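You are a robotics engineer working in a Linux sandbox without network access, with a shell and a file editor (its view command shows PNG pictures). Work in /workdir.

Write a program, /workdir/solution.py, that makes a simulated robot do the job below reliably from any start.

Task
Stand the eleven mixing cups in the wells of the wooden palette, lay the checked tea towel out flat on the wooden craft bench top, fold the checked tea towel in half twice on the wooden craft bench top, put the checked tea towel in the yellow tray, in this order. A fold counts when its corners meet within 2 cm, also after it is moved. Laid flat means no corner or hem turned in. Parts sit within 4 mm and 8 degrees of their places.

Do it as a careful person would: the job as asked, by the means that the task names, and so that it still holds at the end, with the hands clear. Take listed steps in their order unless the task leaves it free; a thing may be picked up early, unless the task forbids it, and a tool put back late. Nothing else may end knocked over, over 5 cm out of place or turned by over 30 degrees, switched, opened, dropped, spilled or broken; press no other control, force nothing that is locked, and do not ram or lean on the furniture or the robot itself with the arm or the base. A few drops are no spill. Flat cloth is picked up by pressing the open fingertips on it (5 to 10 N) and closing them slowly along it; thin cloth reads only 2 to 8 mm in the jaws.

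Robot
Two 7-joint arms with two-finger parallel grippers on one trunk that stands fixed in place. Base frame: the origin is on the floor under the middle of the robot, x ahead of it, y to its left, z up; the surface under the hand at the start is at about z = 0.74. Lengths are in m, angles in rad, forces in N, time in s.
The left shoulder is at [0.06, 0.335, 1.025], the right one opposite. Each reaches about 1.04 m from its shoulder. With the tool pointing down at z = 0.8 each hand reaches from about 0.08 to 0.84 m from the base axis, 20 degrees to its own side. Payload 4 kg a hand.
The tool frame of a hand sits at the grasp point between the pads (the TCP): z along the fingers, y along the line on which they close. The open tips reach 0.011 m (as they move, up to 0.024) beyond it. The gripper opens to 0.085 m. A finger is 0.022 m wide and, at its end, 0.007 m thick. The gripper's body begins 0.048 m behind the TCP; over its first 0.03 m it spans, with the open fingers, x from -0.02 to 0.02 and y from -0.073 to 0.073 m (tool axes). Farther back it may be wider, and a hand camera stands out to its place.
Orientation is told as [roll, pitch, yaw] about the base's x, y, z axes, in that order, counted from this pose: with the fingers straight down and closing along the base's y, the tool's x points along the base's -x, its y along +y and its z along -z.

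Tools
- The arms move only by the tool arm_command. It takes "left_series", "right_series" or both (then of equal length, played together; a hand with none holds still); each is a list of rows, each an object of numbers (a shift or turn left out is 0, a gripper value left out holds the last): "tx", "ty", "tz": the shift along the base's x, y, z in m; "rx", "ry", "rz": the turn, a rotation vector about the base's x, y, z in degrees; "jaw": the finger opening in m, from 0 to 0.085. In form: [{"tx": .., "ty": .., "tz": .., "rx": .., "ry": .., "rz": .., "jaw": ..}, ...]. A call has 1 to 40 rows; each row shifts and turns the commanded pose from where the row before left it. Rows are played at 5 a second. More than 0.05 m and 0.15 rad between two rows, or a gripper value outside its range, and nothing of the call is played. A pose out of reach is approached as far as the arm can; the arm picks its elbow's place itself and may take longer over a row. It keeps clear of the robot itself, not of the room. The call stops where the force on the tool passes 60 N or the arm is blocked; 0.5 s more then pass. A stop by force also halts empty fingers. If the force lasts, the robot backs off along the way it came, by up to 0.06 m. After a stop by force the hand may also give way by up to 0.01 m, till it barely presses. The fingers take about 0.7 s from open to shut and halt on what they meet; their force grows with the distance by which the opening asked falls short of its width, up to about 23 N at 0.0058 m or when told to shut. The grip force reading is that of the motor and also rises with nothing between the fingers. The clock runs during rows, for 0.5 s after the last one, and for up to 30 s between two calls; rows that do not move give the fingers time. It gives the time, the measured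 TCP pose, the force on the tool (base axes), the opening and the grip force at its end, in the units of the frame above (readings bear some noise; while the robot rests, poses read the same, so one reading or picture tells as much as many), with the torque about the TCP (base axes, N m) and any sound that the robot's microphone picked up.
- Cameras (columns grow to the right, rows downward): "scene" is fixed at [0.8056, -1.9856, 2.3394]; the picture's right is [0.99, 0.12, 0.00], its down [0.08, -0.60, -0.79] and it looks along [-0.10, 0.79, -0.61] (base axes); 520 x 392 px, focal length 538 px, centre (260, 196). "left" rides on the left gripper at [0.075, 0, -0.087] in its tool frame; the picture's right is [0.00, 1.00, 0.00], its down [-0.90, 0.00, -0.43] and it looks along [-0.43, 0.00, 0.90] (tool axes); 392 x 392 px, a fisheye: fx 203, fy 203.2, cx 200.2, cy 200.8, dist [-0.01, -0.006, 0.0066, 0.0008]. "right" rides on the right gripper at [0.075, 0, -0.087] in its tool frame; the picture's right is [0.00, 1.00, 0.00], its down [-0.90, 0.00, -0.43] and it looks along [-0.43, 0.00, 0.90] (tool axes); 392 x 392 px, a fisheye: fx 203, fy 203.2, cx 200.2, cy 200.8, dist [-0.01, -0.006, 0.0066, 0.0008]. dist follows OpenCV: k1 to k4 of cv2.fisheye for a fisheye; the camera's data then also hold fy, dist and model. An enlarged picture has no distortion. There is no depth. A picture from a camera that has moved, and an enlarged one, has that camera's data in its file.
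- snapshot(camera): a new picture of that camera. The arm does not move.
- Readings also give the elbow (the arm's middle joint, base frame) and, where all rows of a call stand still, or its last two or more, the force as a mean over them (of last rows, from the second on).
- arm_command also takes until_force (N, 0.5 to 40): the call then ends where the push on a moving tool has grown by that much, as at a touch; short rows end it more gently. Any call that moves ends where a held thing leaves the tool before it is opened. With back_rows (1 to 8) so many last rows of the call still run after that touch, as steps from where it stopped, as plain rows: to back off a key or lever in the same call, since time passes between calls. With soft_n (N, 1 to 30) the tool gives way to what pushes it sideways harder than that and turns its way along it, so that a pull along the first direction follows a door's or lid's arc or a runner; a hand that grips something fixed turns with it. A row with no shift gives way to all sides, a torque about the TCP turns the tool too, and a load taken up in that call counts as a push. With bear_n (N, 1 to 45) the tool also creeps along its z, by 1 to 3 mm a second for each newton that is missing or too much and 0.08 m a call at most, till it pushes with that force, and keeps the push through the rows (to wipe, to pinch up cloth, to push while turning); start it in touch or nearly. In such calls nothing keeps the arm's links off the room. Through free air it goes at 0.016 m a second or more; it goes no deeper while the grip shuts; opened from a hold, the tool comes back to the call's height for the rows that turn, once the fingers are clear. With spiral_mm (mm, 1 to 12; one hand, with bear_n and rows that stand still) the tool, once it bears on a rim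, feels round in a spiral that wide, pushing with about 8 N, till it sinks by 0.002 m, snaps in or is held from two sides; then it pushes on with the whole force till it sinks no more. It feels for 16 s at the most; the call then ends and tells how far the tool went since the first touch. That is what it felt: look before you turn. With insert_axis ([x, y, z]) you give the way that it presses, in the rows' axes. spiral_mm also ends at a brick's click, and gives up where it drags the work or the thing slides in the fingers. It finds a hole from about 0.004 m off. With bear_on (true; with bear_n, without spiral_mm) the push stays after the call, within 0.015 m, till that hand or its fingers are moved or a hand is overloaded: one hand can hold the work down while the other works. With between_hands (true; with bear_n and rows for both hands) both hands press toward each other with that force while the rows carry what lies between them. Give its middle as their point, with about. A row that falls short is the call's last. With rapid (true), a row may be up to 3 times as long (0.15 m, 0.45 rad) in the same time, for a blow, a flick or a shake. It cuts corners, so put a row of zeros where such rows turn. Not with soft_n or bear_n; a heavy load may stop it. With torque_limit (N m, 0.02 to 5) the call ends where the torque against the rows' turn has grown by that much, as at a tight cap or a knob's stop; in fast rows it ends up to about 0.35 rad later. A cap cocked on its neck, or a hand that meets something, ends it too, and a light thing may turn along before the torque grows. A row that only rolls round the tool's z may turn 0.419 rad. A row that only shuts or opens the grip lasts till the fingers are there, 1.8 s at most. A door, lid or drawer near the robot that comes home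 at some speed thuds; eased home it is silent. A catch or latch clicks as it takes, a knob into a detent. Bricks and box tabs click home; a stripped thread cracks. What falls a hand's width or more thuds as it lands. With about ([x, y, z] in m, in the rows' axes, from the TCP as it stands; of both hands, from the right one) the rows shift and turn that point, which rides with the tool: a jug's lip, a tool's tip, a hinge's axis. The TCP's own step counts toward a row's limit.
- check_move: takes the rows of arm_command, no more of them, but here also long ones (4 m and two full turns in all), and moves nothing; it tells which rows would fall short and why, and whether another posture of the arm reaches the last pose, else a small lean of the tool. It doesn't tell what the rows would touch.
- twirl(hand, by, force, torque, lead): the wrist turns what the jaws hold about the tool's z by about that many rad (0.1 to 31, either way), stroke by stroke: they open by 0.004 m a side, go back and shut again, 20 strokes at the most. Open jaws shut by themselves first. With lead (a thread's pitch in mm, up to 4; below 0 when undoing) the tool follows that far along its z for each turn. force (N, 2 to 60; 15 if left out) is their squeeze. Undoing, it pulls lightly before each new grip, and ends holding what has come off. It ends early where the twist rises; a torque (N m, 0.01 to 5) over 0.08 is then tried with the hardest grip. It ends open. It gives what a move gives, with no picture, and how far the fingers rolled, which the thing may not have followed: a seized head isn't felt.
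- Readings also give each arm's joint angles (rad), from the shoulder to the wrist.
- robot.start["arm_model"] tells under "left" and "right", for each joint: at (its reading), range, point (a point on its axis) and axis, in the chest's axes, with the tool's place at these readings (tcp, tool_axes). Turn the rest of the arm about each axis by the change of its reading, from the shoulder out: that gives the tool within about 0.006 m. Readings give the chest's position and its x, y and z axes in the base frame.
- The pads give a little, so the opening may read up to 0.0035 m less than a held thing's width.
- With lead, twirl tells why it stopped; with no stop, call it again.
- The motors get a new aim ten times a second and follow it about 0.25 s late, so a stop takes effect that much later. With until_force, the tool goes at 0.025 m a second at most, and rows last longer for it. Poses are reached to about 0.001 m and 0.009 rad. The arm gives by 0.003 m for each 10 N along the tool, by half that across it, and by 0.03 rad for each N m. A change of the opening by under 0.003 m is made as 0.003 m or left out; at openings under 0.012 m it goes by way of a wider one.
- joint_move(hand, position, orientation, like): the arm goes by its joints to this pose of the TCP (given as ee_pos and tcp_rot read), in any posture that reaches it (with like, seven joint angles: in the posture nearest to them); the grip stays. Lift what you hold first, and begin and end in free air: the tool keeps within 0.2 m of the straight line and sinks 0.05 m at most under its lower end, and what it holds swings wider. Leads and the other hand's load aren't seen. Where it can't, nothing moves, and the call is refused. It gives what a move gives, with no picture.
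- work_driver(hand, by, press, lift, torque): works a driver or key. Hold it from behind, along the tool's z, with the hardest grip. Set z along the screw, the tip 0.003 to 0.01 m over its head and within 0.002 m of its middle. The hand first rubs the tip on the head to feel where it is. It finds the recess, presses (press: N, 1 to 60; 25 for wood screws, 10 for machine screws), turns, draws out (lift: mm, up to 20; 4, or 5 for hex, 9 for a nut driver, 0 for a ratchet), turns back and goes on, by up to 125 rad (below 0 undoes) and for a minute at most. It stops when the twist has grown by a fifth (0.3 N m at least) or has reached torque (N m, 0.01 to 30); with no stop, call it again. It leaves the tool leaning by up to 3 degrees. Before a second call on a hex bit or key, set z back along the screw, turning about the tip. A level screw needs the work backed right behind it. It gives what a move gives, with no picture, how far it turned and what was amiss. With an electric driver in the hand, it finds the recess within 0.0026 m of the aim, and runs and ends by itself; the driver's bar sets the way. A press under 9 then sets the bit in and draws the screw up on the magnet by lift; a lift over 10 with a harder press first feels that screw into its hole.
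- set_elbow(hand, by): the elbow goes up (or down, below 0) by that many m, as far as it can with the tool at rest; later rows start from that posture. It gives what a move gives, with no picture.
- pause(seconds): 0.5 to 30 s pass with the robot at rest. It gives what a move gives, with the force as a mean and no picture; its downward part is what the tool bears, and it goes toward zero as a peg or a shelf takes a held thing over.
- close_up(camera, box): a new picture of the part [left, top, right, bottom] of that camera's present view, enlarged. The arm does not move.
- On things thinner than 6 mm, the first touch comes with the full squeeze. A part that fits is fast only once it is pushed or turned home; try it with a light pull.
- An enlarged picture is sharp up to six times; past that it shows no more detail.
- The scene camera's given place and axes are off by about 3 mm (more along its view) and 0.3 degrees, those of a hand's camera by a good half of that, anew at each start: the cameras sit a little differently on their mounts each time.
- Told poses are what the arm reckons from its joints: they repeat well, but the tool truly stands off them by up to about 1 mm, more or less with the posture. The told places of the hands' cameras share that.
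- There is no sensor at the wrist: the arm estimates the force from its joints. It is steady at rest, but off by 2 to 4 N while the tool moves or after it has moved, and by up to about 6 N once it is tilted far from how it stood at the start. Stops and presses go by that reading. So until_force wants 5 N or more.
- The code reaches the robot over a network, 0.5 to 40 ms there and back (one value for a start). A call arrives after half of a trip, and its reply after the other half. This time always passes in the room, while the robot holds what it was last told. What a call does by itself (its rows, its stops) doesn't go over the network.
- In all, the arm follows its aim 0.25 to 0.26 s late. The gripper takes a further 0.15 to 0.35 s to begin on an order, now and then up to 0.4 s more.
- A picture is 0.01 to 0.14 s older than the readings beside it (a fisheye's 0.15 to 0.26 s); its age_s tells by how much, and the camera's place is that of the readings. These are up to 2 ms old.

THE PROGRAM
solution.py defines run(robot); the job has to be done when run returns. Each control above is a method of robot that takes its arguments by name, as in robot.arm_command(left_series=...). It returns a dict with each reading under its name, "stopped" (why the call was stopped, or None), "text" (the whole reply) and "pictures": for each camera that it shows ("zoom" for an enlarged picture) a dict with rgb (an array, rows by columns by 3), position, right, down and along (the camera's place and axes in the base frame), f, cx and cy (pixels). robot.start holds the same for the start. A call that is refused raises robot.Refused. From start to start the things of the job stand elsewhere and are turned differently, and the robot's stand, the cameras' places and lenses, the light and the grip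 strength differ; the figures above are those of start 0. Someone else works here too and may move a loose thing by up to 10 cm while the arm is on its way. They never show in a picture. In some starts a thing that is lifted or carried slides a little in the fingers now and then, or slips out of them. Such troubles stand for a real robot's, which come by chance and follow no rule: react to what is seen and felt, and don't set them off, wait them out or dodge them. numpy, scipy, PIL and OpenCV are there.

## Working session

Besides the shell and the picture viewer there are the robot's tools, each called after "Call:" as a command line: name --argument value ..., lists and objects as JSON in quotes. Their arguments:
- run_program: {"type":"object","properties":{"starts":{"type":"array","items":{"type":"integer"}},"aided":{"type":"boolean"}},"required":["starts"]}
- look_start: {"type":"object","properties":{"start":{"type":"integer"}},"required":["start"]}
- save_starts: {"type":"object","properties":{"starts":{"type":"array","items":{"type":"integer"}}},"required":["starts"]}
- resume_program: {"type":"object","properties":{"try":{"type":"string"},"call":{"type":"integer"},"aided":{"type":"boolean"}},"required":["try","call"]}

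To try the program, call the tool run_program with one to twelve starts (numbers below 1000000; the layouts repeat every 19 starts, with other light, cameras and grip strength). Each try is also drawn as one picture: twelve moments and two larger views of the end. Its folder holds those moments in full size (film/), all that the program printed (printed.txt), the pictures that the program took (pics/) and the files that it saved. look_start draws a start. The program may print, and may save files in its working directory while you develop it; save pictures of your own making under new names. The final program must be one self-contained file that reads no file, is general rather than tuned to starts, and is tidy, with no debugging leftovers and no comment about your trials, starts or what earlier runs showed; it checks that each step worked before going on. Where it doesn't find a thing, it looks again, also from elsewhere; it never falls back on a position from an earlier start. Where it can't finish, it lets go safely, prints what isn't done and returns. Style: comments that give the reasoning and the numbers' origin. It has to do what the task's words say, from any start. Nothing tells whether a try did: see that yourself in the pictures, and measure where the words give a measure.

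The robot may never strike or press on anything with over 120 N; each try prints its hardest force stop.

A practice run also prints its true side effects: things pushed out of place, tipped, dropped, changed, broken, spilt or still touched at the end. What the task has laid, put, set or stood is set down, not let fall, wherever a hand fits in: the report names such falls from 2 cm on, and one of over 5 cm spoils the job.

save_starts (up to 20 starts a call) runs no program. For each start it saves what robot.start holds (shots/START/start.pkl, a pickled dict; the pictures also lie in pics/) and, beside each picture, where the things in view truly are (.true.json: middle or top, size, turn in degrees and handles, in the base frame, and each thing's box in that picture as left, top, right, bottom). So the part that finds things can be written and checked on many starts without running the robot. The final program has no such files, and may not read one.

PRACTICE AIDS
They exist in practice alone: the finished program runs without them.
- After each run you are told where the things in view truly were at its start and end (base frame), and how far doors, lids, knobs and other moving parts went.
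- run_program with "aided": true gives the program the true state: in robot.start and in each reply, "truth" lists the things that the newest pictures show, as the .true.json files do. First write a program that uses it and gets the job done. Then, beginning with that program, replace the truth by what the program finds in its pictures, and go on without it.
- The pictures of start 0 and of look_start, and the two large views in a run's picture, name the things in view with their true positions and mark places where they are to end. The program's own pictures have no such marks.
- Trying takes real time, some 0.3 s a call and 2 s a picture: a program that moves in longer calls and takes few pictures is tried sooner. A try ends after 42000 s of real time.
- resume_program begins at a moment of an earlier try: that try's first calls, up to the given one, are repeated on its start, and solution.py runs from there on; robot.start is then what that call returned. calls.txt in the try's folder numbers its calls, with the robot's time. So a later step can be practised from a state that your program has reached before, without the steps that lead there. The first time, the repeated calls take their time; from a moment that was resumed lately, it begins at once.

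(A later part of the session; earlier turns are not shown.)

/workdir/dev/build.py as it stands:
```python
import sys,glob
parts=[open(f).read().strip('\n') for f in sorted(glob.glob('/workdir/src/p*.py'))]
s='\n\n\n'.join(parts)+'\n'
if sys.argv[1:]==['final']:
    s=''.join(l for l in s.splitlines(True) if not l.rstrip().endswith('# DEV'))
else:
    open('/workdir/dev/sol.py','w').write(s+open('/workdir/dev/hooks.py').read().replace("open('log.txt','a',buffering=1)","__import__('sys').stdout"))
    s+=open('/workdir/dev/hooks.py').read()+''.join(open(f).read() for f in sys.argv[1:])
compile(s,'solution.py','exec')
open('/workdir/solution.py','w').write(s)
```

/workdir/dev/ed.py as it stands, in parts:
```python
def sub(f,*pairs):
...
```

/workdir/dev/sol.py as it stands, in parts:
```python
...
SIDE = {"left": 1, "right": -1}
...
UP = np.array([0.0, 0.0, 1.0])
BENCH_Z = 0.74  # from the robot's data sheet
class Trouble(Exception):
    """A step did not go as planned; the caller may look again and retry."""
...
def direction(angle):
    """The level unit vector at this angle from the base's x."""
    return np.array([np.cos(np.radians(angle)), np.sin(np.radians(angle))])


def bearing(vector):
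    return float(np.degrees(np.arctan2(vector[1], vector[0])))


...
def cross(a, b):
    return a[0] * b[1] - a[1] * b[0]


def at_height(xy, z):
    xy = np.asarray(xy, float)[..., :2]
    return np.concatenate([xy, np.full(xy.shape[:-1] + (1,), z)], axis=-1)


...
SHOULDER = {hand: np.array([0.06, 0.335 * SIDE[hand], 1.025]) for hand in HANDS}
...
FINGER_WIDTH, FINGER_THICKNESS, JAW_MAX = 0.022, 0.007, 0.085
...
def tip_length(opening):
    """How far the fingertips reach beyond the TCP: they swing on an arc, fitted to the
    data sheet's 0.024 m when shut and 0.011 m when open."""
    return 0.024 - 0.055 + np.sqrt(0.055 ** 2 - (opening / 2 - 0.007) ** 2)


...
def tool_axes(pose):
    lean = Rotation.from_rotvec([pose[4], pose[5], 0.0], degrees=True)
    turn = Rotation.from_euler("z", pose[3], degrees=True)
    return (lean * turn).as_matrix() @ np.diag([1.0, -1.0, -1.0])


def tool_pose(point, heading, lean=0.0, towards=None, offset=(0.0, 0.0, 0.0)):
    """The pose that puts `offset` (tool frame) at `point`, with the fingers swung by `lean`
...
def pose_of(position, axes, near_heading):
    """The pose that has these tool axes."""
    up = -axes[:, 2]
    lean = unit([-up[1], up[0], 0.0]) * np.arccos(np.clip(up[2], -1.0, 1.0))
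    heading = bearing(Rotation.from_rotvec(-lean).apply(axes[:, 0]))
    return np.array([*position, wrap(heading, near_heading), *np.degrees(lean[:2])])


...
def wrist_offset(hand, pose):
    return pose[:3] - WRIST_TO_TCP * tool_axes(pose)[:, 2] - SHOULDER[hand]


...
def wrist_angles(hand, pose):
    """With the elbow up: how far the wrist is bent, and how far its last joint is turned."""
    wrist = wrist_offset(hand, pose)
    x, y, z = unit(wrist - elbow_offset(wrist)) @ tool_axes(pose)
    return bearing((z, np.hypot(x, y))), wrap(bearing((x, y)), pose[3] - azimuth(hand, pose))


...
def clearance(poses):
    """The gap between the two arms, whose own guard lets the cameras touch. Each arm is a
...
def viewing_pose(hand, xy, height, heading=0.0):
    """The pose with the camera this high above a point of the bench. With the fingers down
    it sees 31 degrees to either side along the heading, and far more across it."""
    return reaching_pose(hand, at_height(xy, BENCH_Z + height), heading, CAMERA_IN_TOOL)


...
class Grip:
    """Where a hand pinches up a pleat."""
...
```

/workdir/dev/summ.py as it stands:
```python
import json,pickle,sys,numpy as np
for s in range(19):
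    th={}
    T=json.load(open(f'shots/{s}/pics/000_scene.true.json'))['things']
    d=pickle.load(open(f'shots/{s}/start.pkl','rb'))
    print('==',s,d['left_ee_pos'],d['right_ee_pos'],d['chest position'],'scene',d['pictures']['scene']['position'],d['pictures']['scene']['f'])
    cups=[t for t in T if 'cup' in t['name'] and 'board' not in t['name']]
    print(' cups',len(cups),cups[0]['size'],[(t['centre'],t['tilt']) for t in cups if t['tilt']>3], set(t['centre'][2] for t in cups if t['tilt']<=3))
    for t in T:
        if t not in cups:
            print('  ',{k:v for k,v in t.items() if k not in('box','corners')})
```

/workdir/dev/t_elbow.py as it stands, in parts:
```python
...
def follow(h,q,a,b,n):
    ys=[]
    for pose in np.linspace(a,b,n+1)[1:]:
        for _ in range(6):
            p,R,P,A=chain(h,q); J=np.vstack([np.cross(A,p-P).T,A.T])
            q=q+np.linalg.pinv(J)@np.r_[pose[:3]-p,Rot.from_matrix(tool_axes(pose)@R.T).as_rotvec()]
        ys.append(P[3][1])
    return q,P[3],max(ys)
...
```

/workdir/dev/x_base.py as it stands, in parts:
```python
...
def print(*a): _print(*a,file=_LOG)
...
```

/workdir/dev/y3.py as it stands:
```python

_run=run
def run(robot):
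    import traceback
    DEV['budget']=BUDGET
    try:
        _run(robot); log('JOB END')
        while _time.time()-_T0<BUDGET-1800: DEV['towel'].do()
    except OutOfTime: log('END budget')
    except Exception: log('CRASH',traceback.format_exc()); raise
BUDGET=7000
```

View /workdir/view/m.jpg

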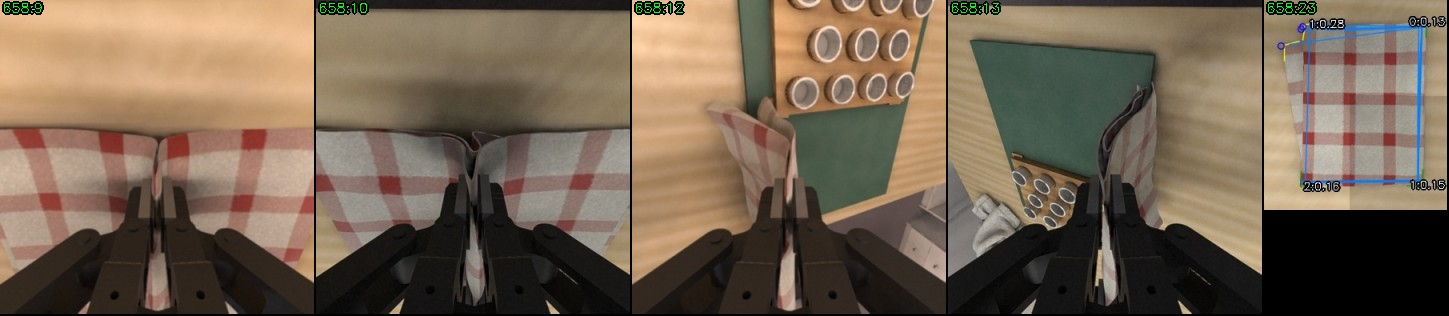

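```bash
cd /workdir
grep -h "fold 1" -A2 runs/036_start*/log.txt | grep "ridge" | sed 's/array//g' | cut -c1-160; for s in 654 658; do grep -n "cast\|tray\|FLAT\|fold 1" runs/036_start$s/log.txt | head -12 | cut -c1-200; done; grep -A16 "fold 1" runs/036_start654/log.txt | head -18| cut -c1-220;  python3 dev/summ.py | cut -c1-200 | head -40; cat dev/kin.py | head -60; cat dev/t_ridge.py
```

```text
[342 446s 2546r]   ridge [('left', ([ 0.4378, -0.0625]), 0, 0), ('right', ([ 0.6516, -0.0641]), 0, -10)]
[404 576s 3086r]   ridge [('left', ([ 0.6413, -0.0581]), -180, 0), ('right', ([ 0.4262, -0.0575]), 0, 0)]
[631 977s 7212r]   ridge [('left', ([ 0.6377, -0.0561]), -181, 0), ('right', ([ 0.4244, -0.0517]), -1, 0)]
[326 410s 2287r]   ridge [('left', ([ 0.4404, -0.1047]), 1, 10), ('right', ([ 0.6545, -0.1022]), 1, -10)]
[552 774s 5743r]   ridge [('left', ([ 0.44  , -0.1045]), -1, 10), ('right', ([ 0.6537, -0.1076]), -1, -10)]
[339 429s 2212r]   ridge [('left', ([ 0.4357, -0.1093]), 0, 10), ('right', ([ 0.6496, -0.109 ]), 0, -10)]
[466 632s 4131r]   ridge [('left', ([ 0.5615, -0.0151]), -89, 0), ('right', ([ 0.5651, -0.2298]), 91, 0)]
[323 419s 2118r]   ridge [('left', ([ 0.4224, -0.1073]), -1, 10), ('right', ([ 0.6365, -0.1112]), -1, 0)]
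[640 895s 6252r]   ridge [('left', ([ 0.4222, -0.114 ]), 0, 10), ('right', ([ 0.6357, -0.1134]), 0, 0)]
[382 480s 2500r]   ridge [('left', ([ 0.6423, -0.0099]), -181, 0), ('right', ([ 0.4293, -0.0074]), -1, 0)]
[555 761s 5287r]   ridge [('left', ([0.5506, 0.1041]), -90, 0), ('right', ([ 0.5503, -0.1096]), 90, 0)]
[315 429s 2330r]   ridge [('left', ([ 0.6392, -0.0583]), -182, 0), ('right', ([ 0.4284, -0.0522]), -2, 0)]
[468 567s 2770r]   ridge [('left', ([ 0.4399, -0.1048]), -1, 10), ('right', ([ 0.6542, -0.1083]), -1, -10)]
[324 420s 2134r]   ridge [('left', ([ 0.6389, -0.0606]), -181, 0), ('right', ([ 0.4254, -0.0569]), -1, 0)]
[619 880s 6269r]   ridge [('left', ([ 0.6366, -0.0591]), -179, 0), ('right', ([ 0.4223, -0.0611]), 1, 0)]
[428 550s 3257r]   ridge [('left', ([ 0.4248, -0.008 ]), 1, 0), ('right', ([ 0.6391, -0.0053]), 181, 0)]
[643 862s 5844r]   ridge [('left', ([ 0.644 , -0.0082]), -180, 0), ('right', ([ 0.4285, -0.0094]), 0, 0)]
1:[3 9s 25r] cast right [0.0526 0.0479]
2:[6 18s 49r] cast left [0.075  0.0863]
123:[210 251s 812r] yellow tray Rectangle(centre=array([0.5907, 0.0913]), angle=-29.592296600341797, size=(0.22521638488769533, 0.20843705749511718))
124:[213 254s 821r] yellow tray Rectangle(centre=array([0.6143, 0.081 ]), angle=-29.327186584472656, size=(0.2659005126953125, 0.2160441436767578))
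125:[217 258s 831r] yellow tray Rectangle(centre=array([0.6142, 0.081 ]), angle=-29.475894927978516, size=(0.26610833740234374, 0.21563462829589844))
126:[220 260s 839r] follow tray [-0.0011 -0.0009  0.0092]
127:[229 273s 876r] yellow tray Rectangle(centre=array([0.6143, 0.2807]), angle=0.0, size=(0.26699993896484375, 0.21449996948242187))
168:[324 410s 2281r] FLAT
170:[324 410s 2281r] == fold 1 -90 [-1. -2.]
197:[370 496s 3153r] yellow tray Rectangle(centre=array([0.6143, 0.2806]), angle=0.0, size=(0.26699993896484375, 0.21599996948242187))
271:[550 774s 5738r] FLAT
273:[550 774s 5738r] == fold 1 -90 [-1. -4.]
1:[3 9s 27r] cast right [0.0251 0.0492]
2:[6 18s 51r] cast left [0.1237 0.1046]
154:[266 325s 1052r] yellow tray Rectangle(centre=array([0.5296, 0.2884]), angle=28.49563980102539, size=(0.267723876953125, 0.21732789611816405))
155:[269 327s 1059r] yellow tray Rectangle(centre=array([0.5299, 0.2885]), angle=28.53998374938965, size=(0.2674752197265625, 0.21710108947753906))
156:[273 330s 1068r] yellow tray Rectangle(centre=array([0.5298, 0.2889]), angle=28.739797592163086, size=(0.2678803405761719, 0.21722320556640626))
157:[276 333s 1078r] follow tray [-0.0006 -0.0012 -0.1373]
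158:[285 343s 1115r] yellow tray Rectangle(centre=array([0.5277, 0.3811]), angle=0.0, size=(0.2685, 0.216))
200:[381 480s 2498r] FLAT
202:[381 480s 2498r] == fold 1 -90 [ 1. -2.]
228:[425 560s 3336r] yellow tray Rectangle(centre=array([0.5277, 0.3811]), angle=0.0, size=(0.267, 0.216))
282:[554 761s 5284r] FLAT
284:[554 761s 5284r] == fold 1 -1 [ 1. -1.]
[324 410s 2281r] == fold 1 -90 [-1. -2.]
[325 410s 2285r]   !! check_move  left hand would fall short: row 5 (row 5: the arm would meet the other arm; short by 0.019 m and 0.0 rad; another posture of the arm reaches the last pose)
[326 410s 2287r]   ridge [('left', array([ 0.4404, -0.1047]), 1, 10), ('right', array([ 0.6545, -0.1022]), 1, -10)]
[329 428s 2472r] pinched [('left', array([ 0.4404, -0.1047]), 0.0032, array([1.3, 0.6, 9.1]), 0.7669), ('right', array([ 0.6545, -0.1022]), 0.002, array([-3.2,  0.9, 10.7]), 0.7664)]
[330 429s 2484r]   lifted [0.0024, 0.002]
[331 436s 2567r]   tips [array([0.2744, 0.067 , 0.9555]), array([ 0.2737, -0.1469,  0.9557])] [0.0024, 0.002]
[331 436s 2567r]   TRUE carried [[0.27, 0.103, 0.774], [0.269, 0.091, 0.773], [0.27, -0.179, 0.77], [0.246, -0.173, 0.775]] 0.09 0.969
[334 441s 2622r]   tips [array([0.5529, 0.068 , 0.7594]), array([ 0.5531, -0.1474,  0.7594])] [0.0024, 0.002]
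[334 441s 2622r]   TRUE carried [[0.375, 0.11, 0.741], [0.375, 0.102, 0.741], [0.381, -0.194, 0.741], [0.381, -0.182, 0.746]] 0.48 0.773
[344 452s 2670r] look [([0.571, 0.11], 1, 0.08), ([0.374, 0.11], 2, 0.1), ([0.576, -0.189], 0, 0.11), ([0.384, -0.19], 1, 0.24)] hems [6.0, 4.0, 4.0, 6.0, 6.0, 4.0]
[344 452s 2670r]   TRUE  [[0.376, 0.11, 0.741], [0.375, 0.102, 0.741], [0.381, -0.194, 0.741], [0.381, -0.182, 0.746]] 0.5 0.754
[344 452s 2670r] RESULT [ 8. 13.] share 0.518 body [3. 6.] box [ 5. 10.]
[344 452s 2670r] == fold 2 [[-69.0, 5.0], [63.0, 3.0]]
[345 452s 2673r]   ridge [('left', array([ 0.5377, -0.0365]), 0, 0), ('right', array([ 0.4062, -0.036 ]), 180, -10)]
[348 469s 2921r] pinched [('left', array([ 0.5377, -0.0365]), 0.0044, array([-0.9, -0.5,  9.5]), 0.766), ('right', array([ 0.4062, -0.036 ]), 0.0044, array([ 1.5, -0.3,  8.9]), 0.7673)]
[349 471s 2948r]   lifted [0.004, 0.0044]
[352 475s 3022r]   tips [array([ 0.5371, -0.2975,  0.8944]), array([ 0.4064, -0.2985,  0.8953])] [0.004, 0.0044]
--
== 0 [0.4262, 0.173, 1.0831] [0.474, -0.2664, 1.0145] [-0.0001, 0.0, 1.0248] scene [ 0.8056 -1.9856  2.3394] 538.5
 cups 11 [0.034, 0.032, 0.026] [([0.354, -0.295, 0.756], 89), ([0.587, -0.161, 0.756], 87)] {0.764}
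   {'name': 'checked tea towel', 'centre': [0.595, -0.036, 0.759], 'top_z': 0.802, 'own_corners': [[0.561, -0.076, 0.741], [0.527, 0.037, 0.741], [0.594, 0.078, 0.742], [0.683, -0.137, 0.741]], 'lies_
   {'name': 'wooden craft bench top', 'top': [0.745, -0.005, 0.74], 'size': [1.39, 0.79], 'yaw': -90.0}
   {'name': 'towel tray', 'top': [0.608, 0.261, 0.744], 'size': [0.214, 0.264], 'yaw': -85.0}
   {'name': 'cup board', 'centre': [0.56, -0.33, 0.748], 'size': [0.27, 0.35, 0.016], 'yaw': -90.0, 'tilt': 0, 'foot_top_z': [0.74, 0.756]}
   {'name': 'wooden palette', 'centre': [0.65, -0.33, 0.758], 'size': [0.21, 0.148, 0.014], 'yaw': -90.0, 'tilt': 0, 'foot_top_z': [0.751, 0.765]}
== 1 [0.4568, 0.053, 0.9992] [0.464, -0.2831, 1.098] [-0.0, -0.0001, 1.0248] scene [ 0.8719 -2.0635  2.3058] 538.5
 cups 11 [0.034, 0.032, 0.026] [([0.608, -0.579, 0.758], 30), ([0.355, -0.315, 0.756], 89)] {0.764}
   {'name': 'checked tea towel', 'centre': [0.646, -0.134, 0.757], 'top_z': 0.791, 'own_corners': [[0.622, -0.179, 0.741], [0.564, -0.06, 0.741], [0.603, -0.065, 0.759], [0.772, -0.184, 0.741]], 'lies
   {'name': 'wooden craft bench top', 'top': [0.745, -0.105, 0.74], 'size': [1.39, 0.79], 'yaw': -90.0}
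   {'name': 'towel tray', 'top': [0.544, 0.139, 0.744], 'size': [0.214, 0.264], 'yaw': -90.0}
   {'name': 'yellow tray', 'centre': [0.544, 0.139, 0.752], 'size': [0.22, 0.27, 0.024], 'yaw': -90.0, 'tilt': 0, 'foot_top_z': [0.74, 0.764]}
   {'name': 'cup board', 'centre': [0.56, -0.43, 0.748], 'size': [0.27, 0.35, 0.016], 'yaw': -90.0, 'tilt': 0, 'foot_top_z': [0.74, 0.756]}
== 2 [0.3749, 0.0314, 1.0581] [0.46, -0.4054, 1.0215] [-0.0, -0.0, 1.0248] scene [0.8606 0.1553 2.2255] 454.7
 cups 11 [0.034, 0.032, 0.026] [] {0.764}
   {'name': 'checked tea towel', 'centre': [0.599, -0.192, 0.761], 'top_z': 0.81, 'own_corners': [[0.572, -0.221, 0.741], [0.534, -0.13, 0.776], [0.591, -0.073, 0.741], [0.679, -0.294, 0.741]], 'lies_
   {'name': 'wooden craft bench top', 'top': [0.695, -0.155, 0.74], 'size': [1.39, 0.79], 'yaw': -90.0}
   {'name': 'towel tray', 'top': [0.519, 0.185, 0.744], 'size': [0.214, 0.264], 'yaw': -82.0}
   {'name': 'cup board', 'centre': [0.51, -0.48, 0.748], 'size': [0.27, 0.35, 0.016], 'yaw': -90.0, 'tilt': 0, 'foot_top_z': [0.74, 0.756]}
   {'name': 'wooden palette', 'centre': [0.6, -0.48, 0.758], 'size': [0.21, 0.148, 0.014], 'yaw': -90.0, 'tilt': 0, 'foot_top_z': [0.751, 0.765]}
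== 3 [0.4518, 0.0861, 1.086] [0.4679, -0.2764, 1.0605] [0.0, 0.0, 1.0248] scene [1.0198 0.0326 2.2601] 538.5
 cups 11 [0.034, 0.032, 0.026] [([0.558, -0.28, 0.758], 28)] {0.764}
   {'name': 'checked tea towel', 'centre': [0.65, -0.147, 0.76], 'top_z': 0.804, 'own_corners': [[0.618, -0.178, 0.741], [0.562, -0.067, 0.756], [0.619, -0.065, 0.742], [0.757, -0.226, 0.741]], 'lies_
   {'name': 'wooden craft bench top', 'top': [0.745, -0.105, 0.74], 'size': [1.39, 0.79], 'yaw': -90.0}
   {'name': 'towel tray', 'top': [0.588, 0.241, 0.744], 'size': [0.214, 0.264], 'yaw': -85.0}
   {'name': 'cup board', 'centre': [0.56, -0.43, 0.748], 'size': [0.27, 0.35, 0.016], 'yaw': -90.0, 'tilt': 0, 'foot_top_z': [0.74, 0.756]}
   {'name': 'wooden palette', 'centre': [0.65, -0.43, 0.758], 'size': [0.21, 0.148, 0.014], 'yaw': -90.0, 'tilt': 0, 'foot_top_z': [0.751, 0.765]}
== 4 [0.4363, 0.1463, 1.0638] [0.4562, -0.2958, 1.029] [-0.0, 0.0001, 1.0247] scene [0.9656 0.1452 2.2712] 449.0
 cups 11 [0.034, 0.032, 0.026] [([0.355, -0.293, 0.756], 89)] {0.764}
   {'name': 'checked tea towel', 'centre': [0.58, -0.103, 0.755], 'top_z': 0.795, 'own_corners': [[0.546, -0.114, 0.741], [0.549, 0.009, 0.742], [0.574, -0.009, 0.766], [0.675, -0.221, 0.741]], 'lies_
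   {'name': 'wooden craft bench top', 'top': [0.745, -0.055, 0.74], 'size': [1.39, 0.79], 'yaw': -90.0}
   {'name': 'towel tray', 'top': [0.562, 0.213, 0.744], 'size': [0.214, 0.264], 'yaw': -103.0}
   {'name': 'cup board', 'centre': [0.56, -0.38, 0.748], 'size': [0.27, 0.35, 0.016], 'yaw': -90.0, 'tilt': 0, 'foot_top_z': [0.74, 0.756]}
   {'name': 'wooden palette', 'centre': [0.65, -0.38, 0.758], 'size': [0.21, 0.148, 0.014], 'yaw': -90.0, 'tilt': 0, 'foot_top_z': [0.751, 0.765]}
== 5 [0.4439, 0.1181, 1.0354] [0.4596, -0.2905, 1.0412] [0.0001, -0.0, 1.0248] scene [-1.6943 -1.9467  2.1973] 538.5
 cups 11 [0.034, 0.032, 0.026] [] {0.764}
   {'name': 'checked tea towel', 'centre': [0.54, -0.084, 0.758], 'top_z': 0.8, 'own_corners': [[0.523, -0.113, 0.741], [0.479, 0.004, 0.741], [0.54, 0.028, 0.741], [0.642, -0.193, 0.741]], 'lies_open
   {'name': 'wooden craft bench top', 'top': [0.695, -0.105, 0.74], 'size': [1.39, 0.79], 'yaw': -90.0}
   {'name': 'towel tray', 'top': [0.502, 0.22, 0.744], 'size': [0.214, 0.264], 'yaw': -77.0}
import pickle,numpy as np,json
from scipy.spatial.transform import Rotation as Rot
from scipy.optimize import least_squares
D=pickle.load(open('/workdir/shots/0/start.pkl','rb')); AM=D['arm_model']; CH=np.array(D['chest position'])
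def fk(h,q,pts=False):
    m=AM[h]; R=np.eye(3); t=np.zeros(3); P=[]
    for a,p,d in zip(np.array(m['axis']),np.array(m['point']),np.array(q)-m['at']):
        P.append(R@p+t+CH)
        r=Rot.from_rotvec(a*d).as_matrix(); t=t+R@(p-r@p); R=R@r
    o=(R@m['tcp']+t+CH,R@np.array(m['tool_axes']).T)
    return o+(np.array(P),) if pts else o
def Rh(head,tilt=0,toward=0):
    a=np.radians(toward)
    return (Rot.from_rotvec([tilt*np.sin(a),-tilt*np.cos(a),0],degrees=True)*Rot.from_euler('z',head,degrees=True)).as_matrix()@np.diag([1.,-1,-1])
def ik(h,p,R,like):
    rg=np.array(AM[h]['range'])
    def f(q):
        a,b=fk(h,q); return np.r_[a-p,0.3*Rot.from_matrix(b@R.T).as_rotvec(),0.002*(q-like)]
    s=least_squares(f,like,bounds=(rg[:,0],rg[:,1])); return s.x,np.linalg.norm(s.fun[:6])
def layout(s):
    T={}
    for c in('scene','left','right'):
        for t in json.load(open(f'/workdir/shots/{s}/pics/000_{c}.true.json'))['things']: T[t['name']]=t
    return T
if __name__=='__main__':
    import cv2
    from mont import mont
    for h,s in(('left',1),('right',-1)):
        for p in([0.42,0.3*s,1.0],[0.45,0.335*s,1.0],[0.5,0,1.25],[0.4,0,1.25],[0.2,0.33*s,0.78],[0.22,0.0,0.78]):
            q,e=ik(h,p,Rh(0),np.array([0,0.3,0,1.6,0,1.2,0])); print(h,p,q.round(2),round(e,4))
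    print(fk('right',[0]*7,True))
    ims=[]
    for s in range(19):
        T=layout(s); im=np.zeros((300,420,3),np.uint8)
        def px(p): return (int(210-p[1]*280-30),int(300-(p[0]-0.1)*280))
        def rect(c,sz,yaw,col):
            a=np.radians(yaw); R=np.array([[np.cos(a),-np.sin(a)],[np.sin(a),np.cos(a)]])
            C=np.array([c[:2]+R@(np.array(sz[:2])*k/2) for k in([1,1],[1,-1],[-1,-1],[-1,1])])
            cv2.fillPoly(im,[np.array([px(p) for p in C])],col); return C
        b=np.array(T['cup board']['centre'])
        rect(b+[0.185,0.325,0],[1.39,0.79],-90,(120,170,200)); B=rect(b,[0.27,0.35],-90,(60,100,40)); Y=rect(np.array(T['towel tray']['top']),[0.22,0.27],T['towel tray']['yaw'],(0,200,240))
        for k,c in enumerate(T['checked tea towel']['own_corners']): cv2.circle(im,px(c),3,(0,0,255),-1)
        for sg in(1,-1): cv2.circle(im,px([0.06,0.335*sg]),int(0.735*280),(255,0,0),1)
        ims.append(im); print(s,'edge',round(b[0]-0.21,3),'gap',B[:,1].max().round(3),Y[:,1].min().round(3),(Y[:,1].min()-B[:,1].max()).round(3))
    mont(ims,'/workdir/view/m.jpg',5,240,list(range(19)))
import sys,os; sys.path.insert(0,'/workdir/dev'); os.chdir('/tmp')
from sol import *; import sol
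print(wrist_angles('right',tool_pose([0.45,-0.2,0.95],0)),wrist_angles('right',tool_pose([0.45,-0.2,0.95],90)))
class H(ClothHands):
    def __init__(s,lane): s.lane=lane
    def can_pinch(s,g,o=None): return True
    def plan_ridge(s,*a):
        R=ClothHands.plan_ridge(s,*a); P=R.paths([(R.middle,0,0,0)]+a[3]); A=np.array([[wrist_angles(h,p) for p in P[h]] for h in HANDS])
        raise Trouble(' '.join(f"{g.hand[0]}{g.point[0]:.2f}/{g.heading:.0f}/{g.lean}" for g in R.grips)+f" b{A[...,0].min():.0f} t{abs(A[...,1]).max():.0f}")
class V:
    def __init__(s,c,a,size):
        s.box=Rectangle(np.array(c),a,size); s.centre=s.box.centre
        s.outer_corners=[Corner(p,None,None,0) for p in sorted(s.box.corners,key=lambda p:bearing(p-s.box.centre))]
    def hem_middle(s,a,b): return (a.point+b.point)/2
L,W=TOWEL_LENGTH,TOWEL_WIDTH
for ex in(0.2,0.35):
  for ry in(-0.345,-0.29,-0.24,-0.195):
    lane=Lane(ex,ry,None); h=H(lane); x=max(ex+0.02,0.35)+L/4+0.003; ye=max(ry+0.21,-0.08)+0.033; lane.tray=Rectangle(np.array([x,ye+0.2]),0,TRAY_SIZE); out=[]
    for f,v in((fold_once,V(lane.place(W),90,(L,W))),(fold_once,V(lane.place(L),0,(L,W))),(fold_again,V([x,max(ry+0.035+W/2,-0.04)],90,(W,L/2))),(put_in_tray,V([x,ye-W/4],0,(L/2,W/2)))):
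        try: f(h,v)
        except Trouble as t: out.append(str(t))
    print(ex,ry,' | '.join(out))
```

```bash
cd /workdir && cat src/p3*.py; cat dev/ed.py; cat dev/t_elbow.py
```

```text
# ----------------------------------------------------------------------------------------
# The bench, the green board and the tray. Their sizes are measured, their places are not
# known beforehand.
# ----------------------------------------------------------------------------------------

BOARD_SIZE, BOARD_Z = (0.35, 0.27), BENCH_Z + 0.011
TRAY_SIZE, TRAY_FLOOR_Z, TRAY_RIM_Z = (0.27, 0.22), BENCH_Z + 0.004, BENCH_Z + 0.024
TRAY_YELLOWNESS = 0.55  # the tray's is above 0.65, the woods' below 0.45 even in the shade


@dataclass
class Rectangle:
    centre: np.ndarray
    angle: float  # of the long side
    size: tuple

    @classmethod
    def around(cls, points):
        centre, size, angle = cv2.minAreaRect(np.asarray(points, np.float32) * 1000)
        if size[0] < size[1]:
            size, angle = size[::-1], angle + 90
        return cls(np.array(centre) / 1000, wrap(angle, period=180), tuple(np.array(size) / 1000))

    @property
    def axes(self):
        return np.array([direction(self.angle), direction(self.angle + 90)])

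    @property
    def corners(self):
        signs = np.array([[-1, -1], [1, -1], [1, 1], [-1, 1]])
        return self.centre + (signs * self.size / 2) @ self.axes

    @property
    def leftward(self):
        """Its axis that is nearest to the base's y, and its length along that."""
        side = np.argmax(np.abs(self.axes[:, 1]))
        return self.axes[side] * np.sign(self.axes[side, 1]), self.size[side]

    def outside(self, xy):
        """How far points lie beyond the sides; negative inside."""
        local = (np.asarray(xy)[..., :2] - self.centre) @ self.axes.T
        return np.max(np.abs(local) - np.array(self.size) / 2, axis=-1)


def board_mask(view):
    """The board has a redness of -0.23, and everything else on the bench none or more."""
    green = opened(view.seen & (view.redness < -0.12) & (view.yellowness > 0.0), 1)
    return largest_part(closed(green, 0.02 / view.cell))


def tray_mask(view):
    yellow = view.seen & (view.yellowness > TRAY_YELLOWNESS) & (view.redness < 0.4)
    return ndimage.binary_fill_holes(largest_part(opened(yellow, 2)))


def find_rectangle(eyes, hand, name, mask_of, size, z, near=None):
    """Find a coloured rectangle of known size: look, move over what shows of it and look
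    again until it shows whole. Where nothing shows, the hand searches its side of the bench."""
    side = SIDE[hand]
    search = [(0.48, 0.33 * side), (0.48, 0.05 * side), (0.62, 0.33 * side), (0.40, 0.45 * side)]
    spot = search.pop(0) if near is None else near
    for _ in range(8):
        eyes.arms.move({hand: viewing_pose(hand, spot, 0.43)}, jaw=JAW_MAX, rapid=True)
        view = TopView([eyes.snapshot(hand)], np.subtract(spot, (0.3, 0.45)),
                       np.add(spot, (0.3, 0.45)), z, 0.0015)
        mask = mask_of(view)
        if view.area(mask) > 0.1 * size[0] * size[1]:
            found = Rectangle.around(view.outline(mask))
            log(name, found)  # DEV
            whole = np.abs(np.subtract(found.size, size)).max() < 0.02
            if whole and np.linalg.norm(found.centre - spot) < 0.06:
                return Rectangle(found.centre, found.angle, size), view
            if np.linalg.norm(found.centre - spot) > 0.01:
                spot = found.centre
                continue
        if not search:
            break
        spot = search.pop(0)
    raise Trouble(f"the {name} was not found")


def find_board(eyes, near=None):
    return find_rectangle(eyes, "right", "green board", board_mask, BOARD_SIZE, BOARD_Z, near)


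def find_tray(eyes, near=None):
    return find_rectangle(eyes, "left", "yellow tray", tray_mask, TRAY_SIZE, TRAY_RIM_Z, near)


def near_edge(view):
    """The least x of the bench top in a view; the floor before it is grey."""
    wood = view.seen & (view.yellowness > WOOD_COLOUR[1] / 2) & (view.redness > 0.03)
    xy = view.at_level(view.xy[opened(wood, 0.006 / view.cell)], BENCH_Z)
    return np.percentile(xy[:, 0], 0.5)


def follow_tray(eyes, tray):
    """Where the tray is now, from as much of it as the left hand sees from where it stands:
    somebody may have moved it while the arm was on its way."""
    view = TopView([eyes.snapshot("left")], tray.centre - 0.3, tray.centre + 0.3, TRAY_RIM_Z, 0.003)
    uncovered = view.seen & (view.yellowness > WOOD_COLOUR[1] - 0.05)
    xy, yellow = view.xy[uncovered], view.yellowness[uncovered] > TRAY_YELLOWNESS
    before = np.array([*tray.centre, tray.angle])

    def agreement(fit):
        inside = np.clip(0.5 - Rectangle(fit[:2], fit[2], TRAY_SIZE).outside(xy) / 0.01, 0, 1)
        # What the picture does not decide stays as it was.
        return -np.abs(inside - yellow).sum() - np.abs(fit - before) @ [1000, 1000, 2]

    fit = climb(agreement, before, [0.03, 0.03, 5])
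    log('follow tray', fit - before)  # DEV
    return Rectangle(fit[:2], fit[2], TRAY_SIZE) if np.linalg.norm(fit[:2] - tray.centre) > 0.012 else tray


def wall_grip(tray):
    """The pose that holds the tray by the middle of its right-hand wall, which is 3 mm thick."""
    leftward, breadth = tray.leftward
    wall = tray.centre - (breadth / 2 - 0.002) * leftward
    return tool_pose(at_height(wall, TRAY_FLOOR_Z + 0.009), bearing(leftward) - 90, offset=SHUT_TIP)


def slide_tray(eyes, tray, goal):
    """Slide the tray on to the rectangle `goal`, and return where it is then seen."""
    arms = eyes.arms
    for _ in range(5):
        grip = wall_grip(tray)
        if np.linalg.norm(tray.centre - goal.centre) < 0.012 and abs(grip - wall_grip(goal))[3] < 4:
            return tray
        arms.move({"left": shifted(grip, z=0.07)}, jaw=0.024, rapid=True)
        if follow_tray(eyes, tray) is tray:
            arms.move({"left": shifted(grip, z=0.02)})
            if arms.move({"left": grip}, until_force=10):
                arms.set_jaws(["left"], 0, 0, 0)
                if 0.001 < arms.opening("left") < 0.006:
                    arms.move({"left": wall_grip(goal)}, step=0.02)
                arms.set_jaws(["left"], 0.02)
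        arms.shift(["left"], z=0.07)
        tray, _ = find_tray(eyes, goal.centre)
    raise Trouble("the tray did not slide to where it should")
def sub(f,*pairs):
    import glob
    f=glob.glob('/workdir/src/'+f+'*')[0] if not f.startswith('dev') else '/workdir/'+f; s=open(f).read()
    for a,b in zip(pairs[::2],pairs[1::2]):
        if isinstance(a,tuple):
            assert s.count(a[0])==1,(f,a[0],s.count(a[0])); i=s.index(a[0]); j=s.index(a[1],i+1) if a[1] else len(s); s=s[:i]+b+s[j:]
        else:
            assert s.count(a)==1,(f,a,s.count(a)); s=s.replace(a,b)
    open(f,'w').write(s)
import sys; sys.path.insert(0,'/workdir/dev')
from sol import *
from kin import AM,CH,Rot
def chain(h,q):
    m=AM[h]; R=np.eye(3); t=np.zeros(3); P=[];A=[]
    for a,p,d in zip(np.array(m['axis']),np.array(m['point']),np.array(q)-m['at']):
        P.append(R@p+t+CH); A.append(R@a); r=Rot.from_rotvec(a*d).as_matrix(); t=t+R@(p-r@p); R=R@r
    return R@m['tcp']+t+CH,R@np.array(m['tool_axes']).T,np.array(P),np.array(A)
def follow(h,q,a,b,n):
    ys=[]
    for pose in np.linspace(a,b,n+1)[1:]:
        for _ in range(6):
            p,R,P,A=chain(h,q); J=np.vstack([np.cross(A,p-P).T,A.T])
            q=q+np.linalg.pinv(J)@np.r_[pose[:3]-p,Rot.from_matrix(tool_axes(pose)@R.T).as_rotvec()]
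        ys.append(P[3][1])
    return q,P[3],max(ys)
if __name__=='__main__':
  for n in (5,40):
    h='left'; q=np.array([-0.1,0.1,-0.1,1.6,0,1.4,0]); a=tool_pose([0.42,0.335,1.08],0)
    for b in [a,resting_pose(h),viewing_pose(h,(0.48,0.33),0.43),viewing_pose(h,(0.585,0.16),0.43),tool_pose([0.59,0.05,0.84],4),tool_pose([0.59,0.05,0.777],4),tool_pose([0.59,0.18,0.777],4),viewing_pose(h,(0.585,0.286),0.43),resting_pose(h,-90)]:
        q,e,m=follow(h,q,a,b,n); a=b; print(n,b[:4].round(2),q.round(2),e.round(2))
  q=np.array([0.1,0.5,0,1.3,0,1.4,-0.1]); print(follow(h,q,tool_pose([0.55,0.3,1.03],0),tool_pose([0.55,0.3,1.03],-135),20))
```

```bash
cd /workdir && cp -r src src_bak9 && python3 - <<'E'
import sys; sys.path.insert(0,'dev')
from ed import sub
sub('p7',
'''HEM_FLAP = 0.052      # from the hem to the inner finger; the outer one is just on the cloth
''','''HEM_FLAP = 0.052      # from the hem to the inner finger; the outer one is just on the cloth
RAMP_TILT = 35        # enough for cloth to lie on the lower finger, and within both arms' reach
RAMP_OPENING = 0.025  # lets that cloth run freely through the jaws
''',
'''        raise Trouble(f"the {self.hand} hand cannot pinch at {np.round(self.point, 2)}")
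''','''        raise Trouble(f"the {self.hand} hand cannot pinch at {np.round(self.point, 2)}")

    def ramp(self, width=0.0, height=0.002, tilt=RAMP_TILT):
        """Tilted outwards, with the tip of the lower finger this high over the grip's point."""
        roll = Rotation.from_rotvec(tilt * np.cross(at_height(self.inward, 0), UP), degrees=True)
        axes = roll.as_matrix() @ tool_axes(tool_pose(np.zeros(3), self.heading, self.lean))
        corner = np.abs(axes[2, :2]) @ (FINGER_WIDTH / 2, FINGER_THICKNESS)
        tip = 0.0, -np.sign(axes[2, 1]) * width / 2, tip_length(width)
        return pose_of(at_height(self.point, BENCH_Z + height + corner) - axes @ tip, axes, self.heading)

    def moved(self, shift, turn=0.0, **changes):
        along, inward = (direction(bearing(axis) + turn) for axis in (self.along, self.inward))
        return replace(self, point=self.point + shift, along=along, inward=inward,
                       heading=self.heading + turn, **changes)
''')
E
python3 dev/build.py dev/y3.py; cat > dev/t_cl.py <<'E'
import sys,os; sys.path.insert(0,'/workdir/dev'); os.chdir('/tmp')
from t_elbow import *
def go(h,path,tag):
    s=SIDE[h]; q=np.array([0,0.2,0,1.6,0,1.3,0.]); a=tool_pose([0.42,0.335*s,1.08],0)
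    for n,b in path:
        q,e,m=follow(h,q,a,b,12); a=b
        print(tag,h[0],n.ljust(8),'span %.3f'%np.linalg.norm(wrist_offset(h,b)),'wrist',(SHOULDER[h]+wrist_offset(h,b)).round(2),'ang',np.round(wrist_angles(h,b)),'q',q.round(1),'elbow',e.round(2),round(m,2))
for x0,yc in((0.375,0.0),):
    xe=x0+0.195; yl=yc+0.146
    L0=Grip('left',np.array([xe-0.016,yl-0.04]),direction(-90),direction(180),0,heading=-90,lean=0)
    L1=L0.moved([-0.009,0.015],90,lean=10)
    R=Grip('right',np.array([x0+0.03,yl-0.025]),direction(180),direction(-90),0,heading=180,lean=-20)
    Rb=R.moved(L1.point-R.point-[0.055,0],lean=-35); Lr=L1.moved([0,-0.02],lean=0)
    fl=lambda g:[(f'f{s}',g.moved([0,-0.243*s]).ramp(0,z,t)) for s,z,t in((0.1,0.035,30),(0.5,0.13,0),(0.9,0.035,-18),(1,0.008,-20),(1.12,0.03,-10))]
    PL=[('lift',L0.moved([-0.28,0]).ramp(0,0.21,20)),('laid',L0.ramp(0,0.018,20)),('ramp',L0.ramp())]+[(f'p{t}',L0.moved([0,0],t).ramp(0.025)) for t in(30,60)]+[('corner',L1.ramp()),('raised',Lr.ramp(0,0.035))]+fl(L1)
    PR=[('view',viewing_pose('right',(x0+0.1,yc),0.35,90)),('beside',Rb.ramp(0.06)),('corner',R.ramp())]+fl(R)
    go('left',PL,''); go('right',PR,'')
    print(clearance(dict(left=Lr.ramp(0,0.035),right=Rb.ramp(0.06))),clearance(dict(left=L1.ramp(),right=PR[0][1])),[round(clearance(dict(left=a[1],right=b[1])),3) for a,b in zip(fl(L1),fl(R))])
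E
python3 dev/t_cl.py
```

```text
 l lift     span 0.467 wrist [0.39 0.11 1.27] ang [ 76. -60.] q [ 0.3  0.3 -0.4  1.8 -0.1  1.3  0.9] elbow [0.19 0.3  1.42] 0.33
 l laid     span 0.652 wrist [0.67 0.11 1.07] ang [ 81. -72.] q [ 0.2  1.1 -0.3  1.   0.1  1.4  1.1] elbow [0.42 0.25 1.22] 0.29
 l ramp     span 0.723 wrist [0.75 0.11 1.02] ang [111. -71.] q [ 0.3  1.4 -0.3  0.4  0.1  1.9  1.2] elbow [0.46 0.22 1.09] 0.24
 l p30      span 0.665 wrist [0.71 0.2  1.03] ang [ 88. -54.] q [ 0.1  1.2 -0.3  0.9 -0.1  1.5  0.8] elbow [0.45 0.3  1.17] 0.3
 l p60      span 0.589 wrist [0.64 0.26 1.03] ang [ 66. -43.] q [-0.   1.1 -0.3  1.3 -0.3  1.1  0.6] elbow [0.42 0.35 1.23] 0.35
 l corner   span 0.428 wrist [0.49 0.31 1.02] ang [ 34. -66.] q [-0.3  0.9 -0.6  1.9 -0.7  0.2  0.7] elbow [0.38 0.44 1.28] 0.44
 l raised   span 0.488 wrist [0.55 0.29 1.05] ang [ 45. -37.] q [-0.1  0.9 -0.3  1.7 -0.6  0.6  0.4] elbow [0.37 0.38 1.3 ] 0.44
 l f0.1     span 0.435 wrist [0.49 0.26 1.06] ang [ 30. -48.] q [-0.1  0.8 -0.4  1.9 -0.7  0.3  0.5] elbow [0.35 0.37 1.33] 0.38
 l f0.5     span 0.571 wrist [ 0.49 -0.    1.2 ] ang [54. 42.] q [ 0.9  0.7  0.4  1.4 -0.2  0.9 -0.5] elbow [0.24 0.12 1.35] 0.34
 l f0.9     span 0.687 wrist [ 0.49 -0.2   1.09] ang [80. 55.] q [ 1.   1.2  0.5  0.8 -0.1  1.4 -0.8] elbow [ 0.26 -0.    1.19] 0.11
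 l f1       span 0.713 wrist [ 0.49 -0.23  1.06] ang [87. 54.] q [ 1.   1.3  0.5  0.6 -0.1  1.5 -0.8] elbow [ 0.27 -0.02  1.13] -0.0
 l f1.12    span 0.695 wrist [ 0.49 -0.21  1.1 ] ang [76. 55.] q [ 1.   1.2  0.4  0.7 -0.2  1.3 -0.8] elbow [ 0.27 -0.    1.18] -0.0
 r view     span 0.568 wrist [ 0.48 -0.08  1.31] ang [74. 58.] q [ 0.3  0.5 -0.4  1.4  0.2  1.3  0.9] elbow [ 0.25 -0.28  1.4 ] -0.28
 r beside   span 0.635 wrist [0.3  0.25 0.99] ang [ 75. 101.] q [ 1.   1.2 -0.3  1.1  1.1  1.4  1.7] elbow [0.26 0.   1.18] 0.0
 r corner   span 0.677 wrist [0.29 0.3  1.01] ang [ 89. 108.] q [ 1.1  1.3 -0.4  0.8  0.9  1.6  1.7] elbow [0.25 0.02 1.15] 0.02
 r f0.1     span 0.633 wrist [0.29 0.25 1.05] ang [ 79. 105.] q [ 1.   1.1 -0.4  1.1  0.9  1.5  1.7] elbow [ 0.27 -0.02  1.21] 0.02
 r f0.5     span 0.438 wrist [ 0.29 -0.    1.19] ang [ 38. 104.] q [ 0.5  0.5 -0.6  1.9  0.9  0.8  1.5] elbow [ 0.24 -0.23  1.39] -0.03
 r f0.9     span 0.276 wrist [ 0.29 -0.19  1.08] ang [ 16. 311.] q [ 0.1  0.6 -0.6  2.4  2.4  0.4  0.2] elbow [ 0.3  -0.32  1.37] -0.24
 r f1       span 0.255 wrist [ 0.29 -0.23  1.05] ang [ 28. 313.] q [-0.1  0.8 -0.7  2.5  2.6  0.5  0.2] elbow [ 0.35 -0.36  1.33] -0.32
 r f1.12    span 0.271 wrist [ 0.29 -0.21  1.08] ang [ 12. -24.] q [ 0.2  0.6 -0.4  2.4  2.3  0.3  0.4] elbow [ 0.28 -0.3   1.38] -0.3
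0.008752081496839065 0.23512962523067085 [0.06, 0.059, 0.06, 0.06, 0.06]
```

```bash
cd /workdir && sed -i 's/for x0,yc in((0.375,0.0),)/for x0,yc in((0.375,0.015),)/; s/90,lean=10)/90,lean=0)/; s/heading=180,lean=-20/heading=180,lean=-5/; s/lean=-35); Lr=L1.moved(\[0,-0.02\],lean=0)/lean=-25); Lr=L1.moved([0,-0.02],lean=-15)/; s/(0.9,0.035,-18),(1,0.008,-20),(1.12,0.03,-10)/(0.9,0.035,-15),(1,0.008,-15),(1.12,0.03,-5)/; s/L0.ramp())\]/L0.ramp(0,0.002,27))]/' dev/t_cl.py; python3 dev/t_cl.py
```

```text
 l lift     span 0.460 wrist [0.39 0.12 1.27] ang [ 76. -61.] q [ 0.2  0.3 -0.4  1.8 -0.1  1.3  0.9] elbow [0.19 0.3  1.42] 0.34
 l laid     span 0.646 wrist [0.67 0.12 1.07] ang [ 80. -73.] q [ 0.2  1.1 -0.3  1.   0.1  1.4  1.2] elbow [0.42 0.25 1.22] 0.3
 l ramp     span 0.680 wrist [0.71 0.12 1.04] ang [ 91. -73.] q [ 0.2  1.2 -0.3  0.8  0.1  1.6  1.2] elbow [0.45 0.25 1.17] 0.25
 l p30      span 0.663 wrist [0.71 0.21 1.03] ang [ 88. -56.] q [ 0.1  1.2 -0.3  0.9 -0.2  1.5  0.9] elbow [0.45 0.31 1.18] 0.31
 l p60      span 0.587 wrist [0.64 0.28 1.03] ang [ 67. -44.] q [-0.   1.  -0.3  1.3 -0.4  1.1  0.6] elbow [0.42 0.35 1.24] 0.35
 l corner   span 0.485 wrist [0.55 0.33 1.02] ang [ 45. -44.] q [-0.2  0.9 -0.3  1.7 -0.6  0.6  0.5] elbow [0.39 0.4  1.28] 0.4
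 l raised   span 0.573 wrist [0.63 0.3  1.05] ang [ 67. -23.] q [-0.1  1.  -0.2  1.4 -0.5  1.1  0.3] elbow [0.41 0.36 1.26] 0.39
 l f0.1     span 0.490 wrist [0.55 0.28 1.07] ang [ 43. -30.] q [-0.   0.8 -0.2  1.7 -0.6  0.7  0.4] elbow [0.36 0.35 1.31] 0.36
 l f0.5     span 0.608 wrist [0.55 0.01 1.2 ] ang [67. 33.] q [ 0.7  0.8  0.2  1.2 -0.2  1.2 -0.5] elbow [0.29 0.15 1.33] 0.33
 l f0.9     span 0.703 wrist [ 0.55 -0.17  1.1 ] ang [87. 48.] q [ 0.9  1.2  0.3  0.6 -0.1  1.5 -0.7] elbow [0.32 0.03 1.18] 0.14
 l f1       span 0.719 wrist [ 0.55 -0.19  1.07] ang [91. 48.] q [ 0.9  1.3  0.3  0.5 -0.1  1.6 -0.8] elbow [0.32 0.02 1.13] 0.03
 l f1.12    span 0.701 wrist [ 0.55 -0.17  1.1 ] ang [80. 47.] q [ 0.9  1.2  0.2  0.7 -0.2  1.4 -0.7] elbow [0.32 0.04 1.18] 0.04
 r view     span 0.575 wrist [ 0.48 -0.06  1.31] ang [74. 56.] q [ 0.3  0.5 -0.4  1.4  0.2  1.3  0.8] elbow [ 0.25 -0.27  1.39] -0.27
 r beside   span 0.683 wrist [0.35 0.28 1.01] ang [ 86. 113.] q [ 1.   1.3 -0.4  0.8  1.   1.6  1.9] elbow [0.28 0.01 1.15] 0.01
 r corner   span 0.733 wrist [0.38 0.33 1.02] ang [114. 121.] q [ 1.1  1.5 -0.4  0.3  0.8  1.9  2. ] elbow [0.26 0.04 1.06] 0.04
 r f0.1     span 0.691 wrist [0.38 0.28 1.07] ang [ 95. 116.] q [ 0.9  1.2 -0.5  0.7  0.7  1.7  1.9] elbow [ 0.3  -0.01  1.16] 0.03
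 r f0.5     span 0.504 wrist [0.38 0.01 1.2 ] ang [ 51. 129.] q [ 0.4  0.7 -0.8  1.6  0.6  1.   1.8] elbow [ 0.3  -0.25  1.36] -0.03
 r f0.9     span 0.365 wrist [ 0.38 -0.17  1.1 ] ang [ 17. 188.] q [-0.   0.7 -0.7  2.1  0.8  0.3  1.9] elbow [ 0.32 -0.34  1.35] -0.26
 r f1       span 0.350 wrist [ 0.38 -0.19  1.07] ang [ 14. 208.] q [-0.   0.7 -0.6  2.2  0.9  0.2  1.9] elbow [ 0.33 -0.34  1.35] -0.34
 r f1.12    span 0.367 wrist [ 0.38 -0.17  1.1 ] ang [ 20. 157.] q [ 0.   0.6 -0.6  2.1  0.8  0.5  1.9] elbow [ 0.31 -0.33  1.36] -0.33
0.015785301760918774 0.2418892634726699 [0.047, 0.02, 0.035, 0.036, 0.035]
```

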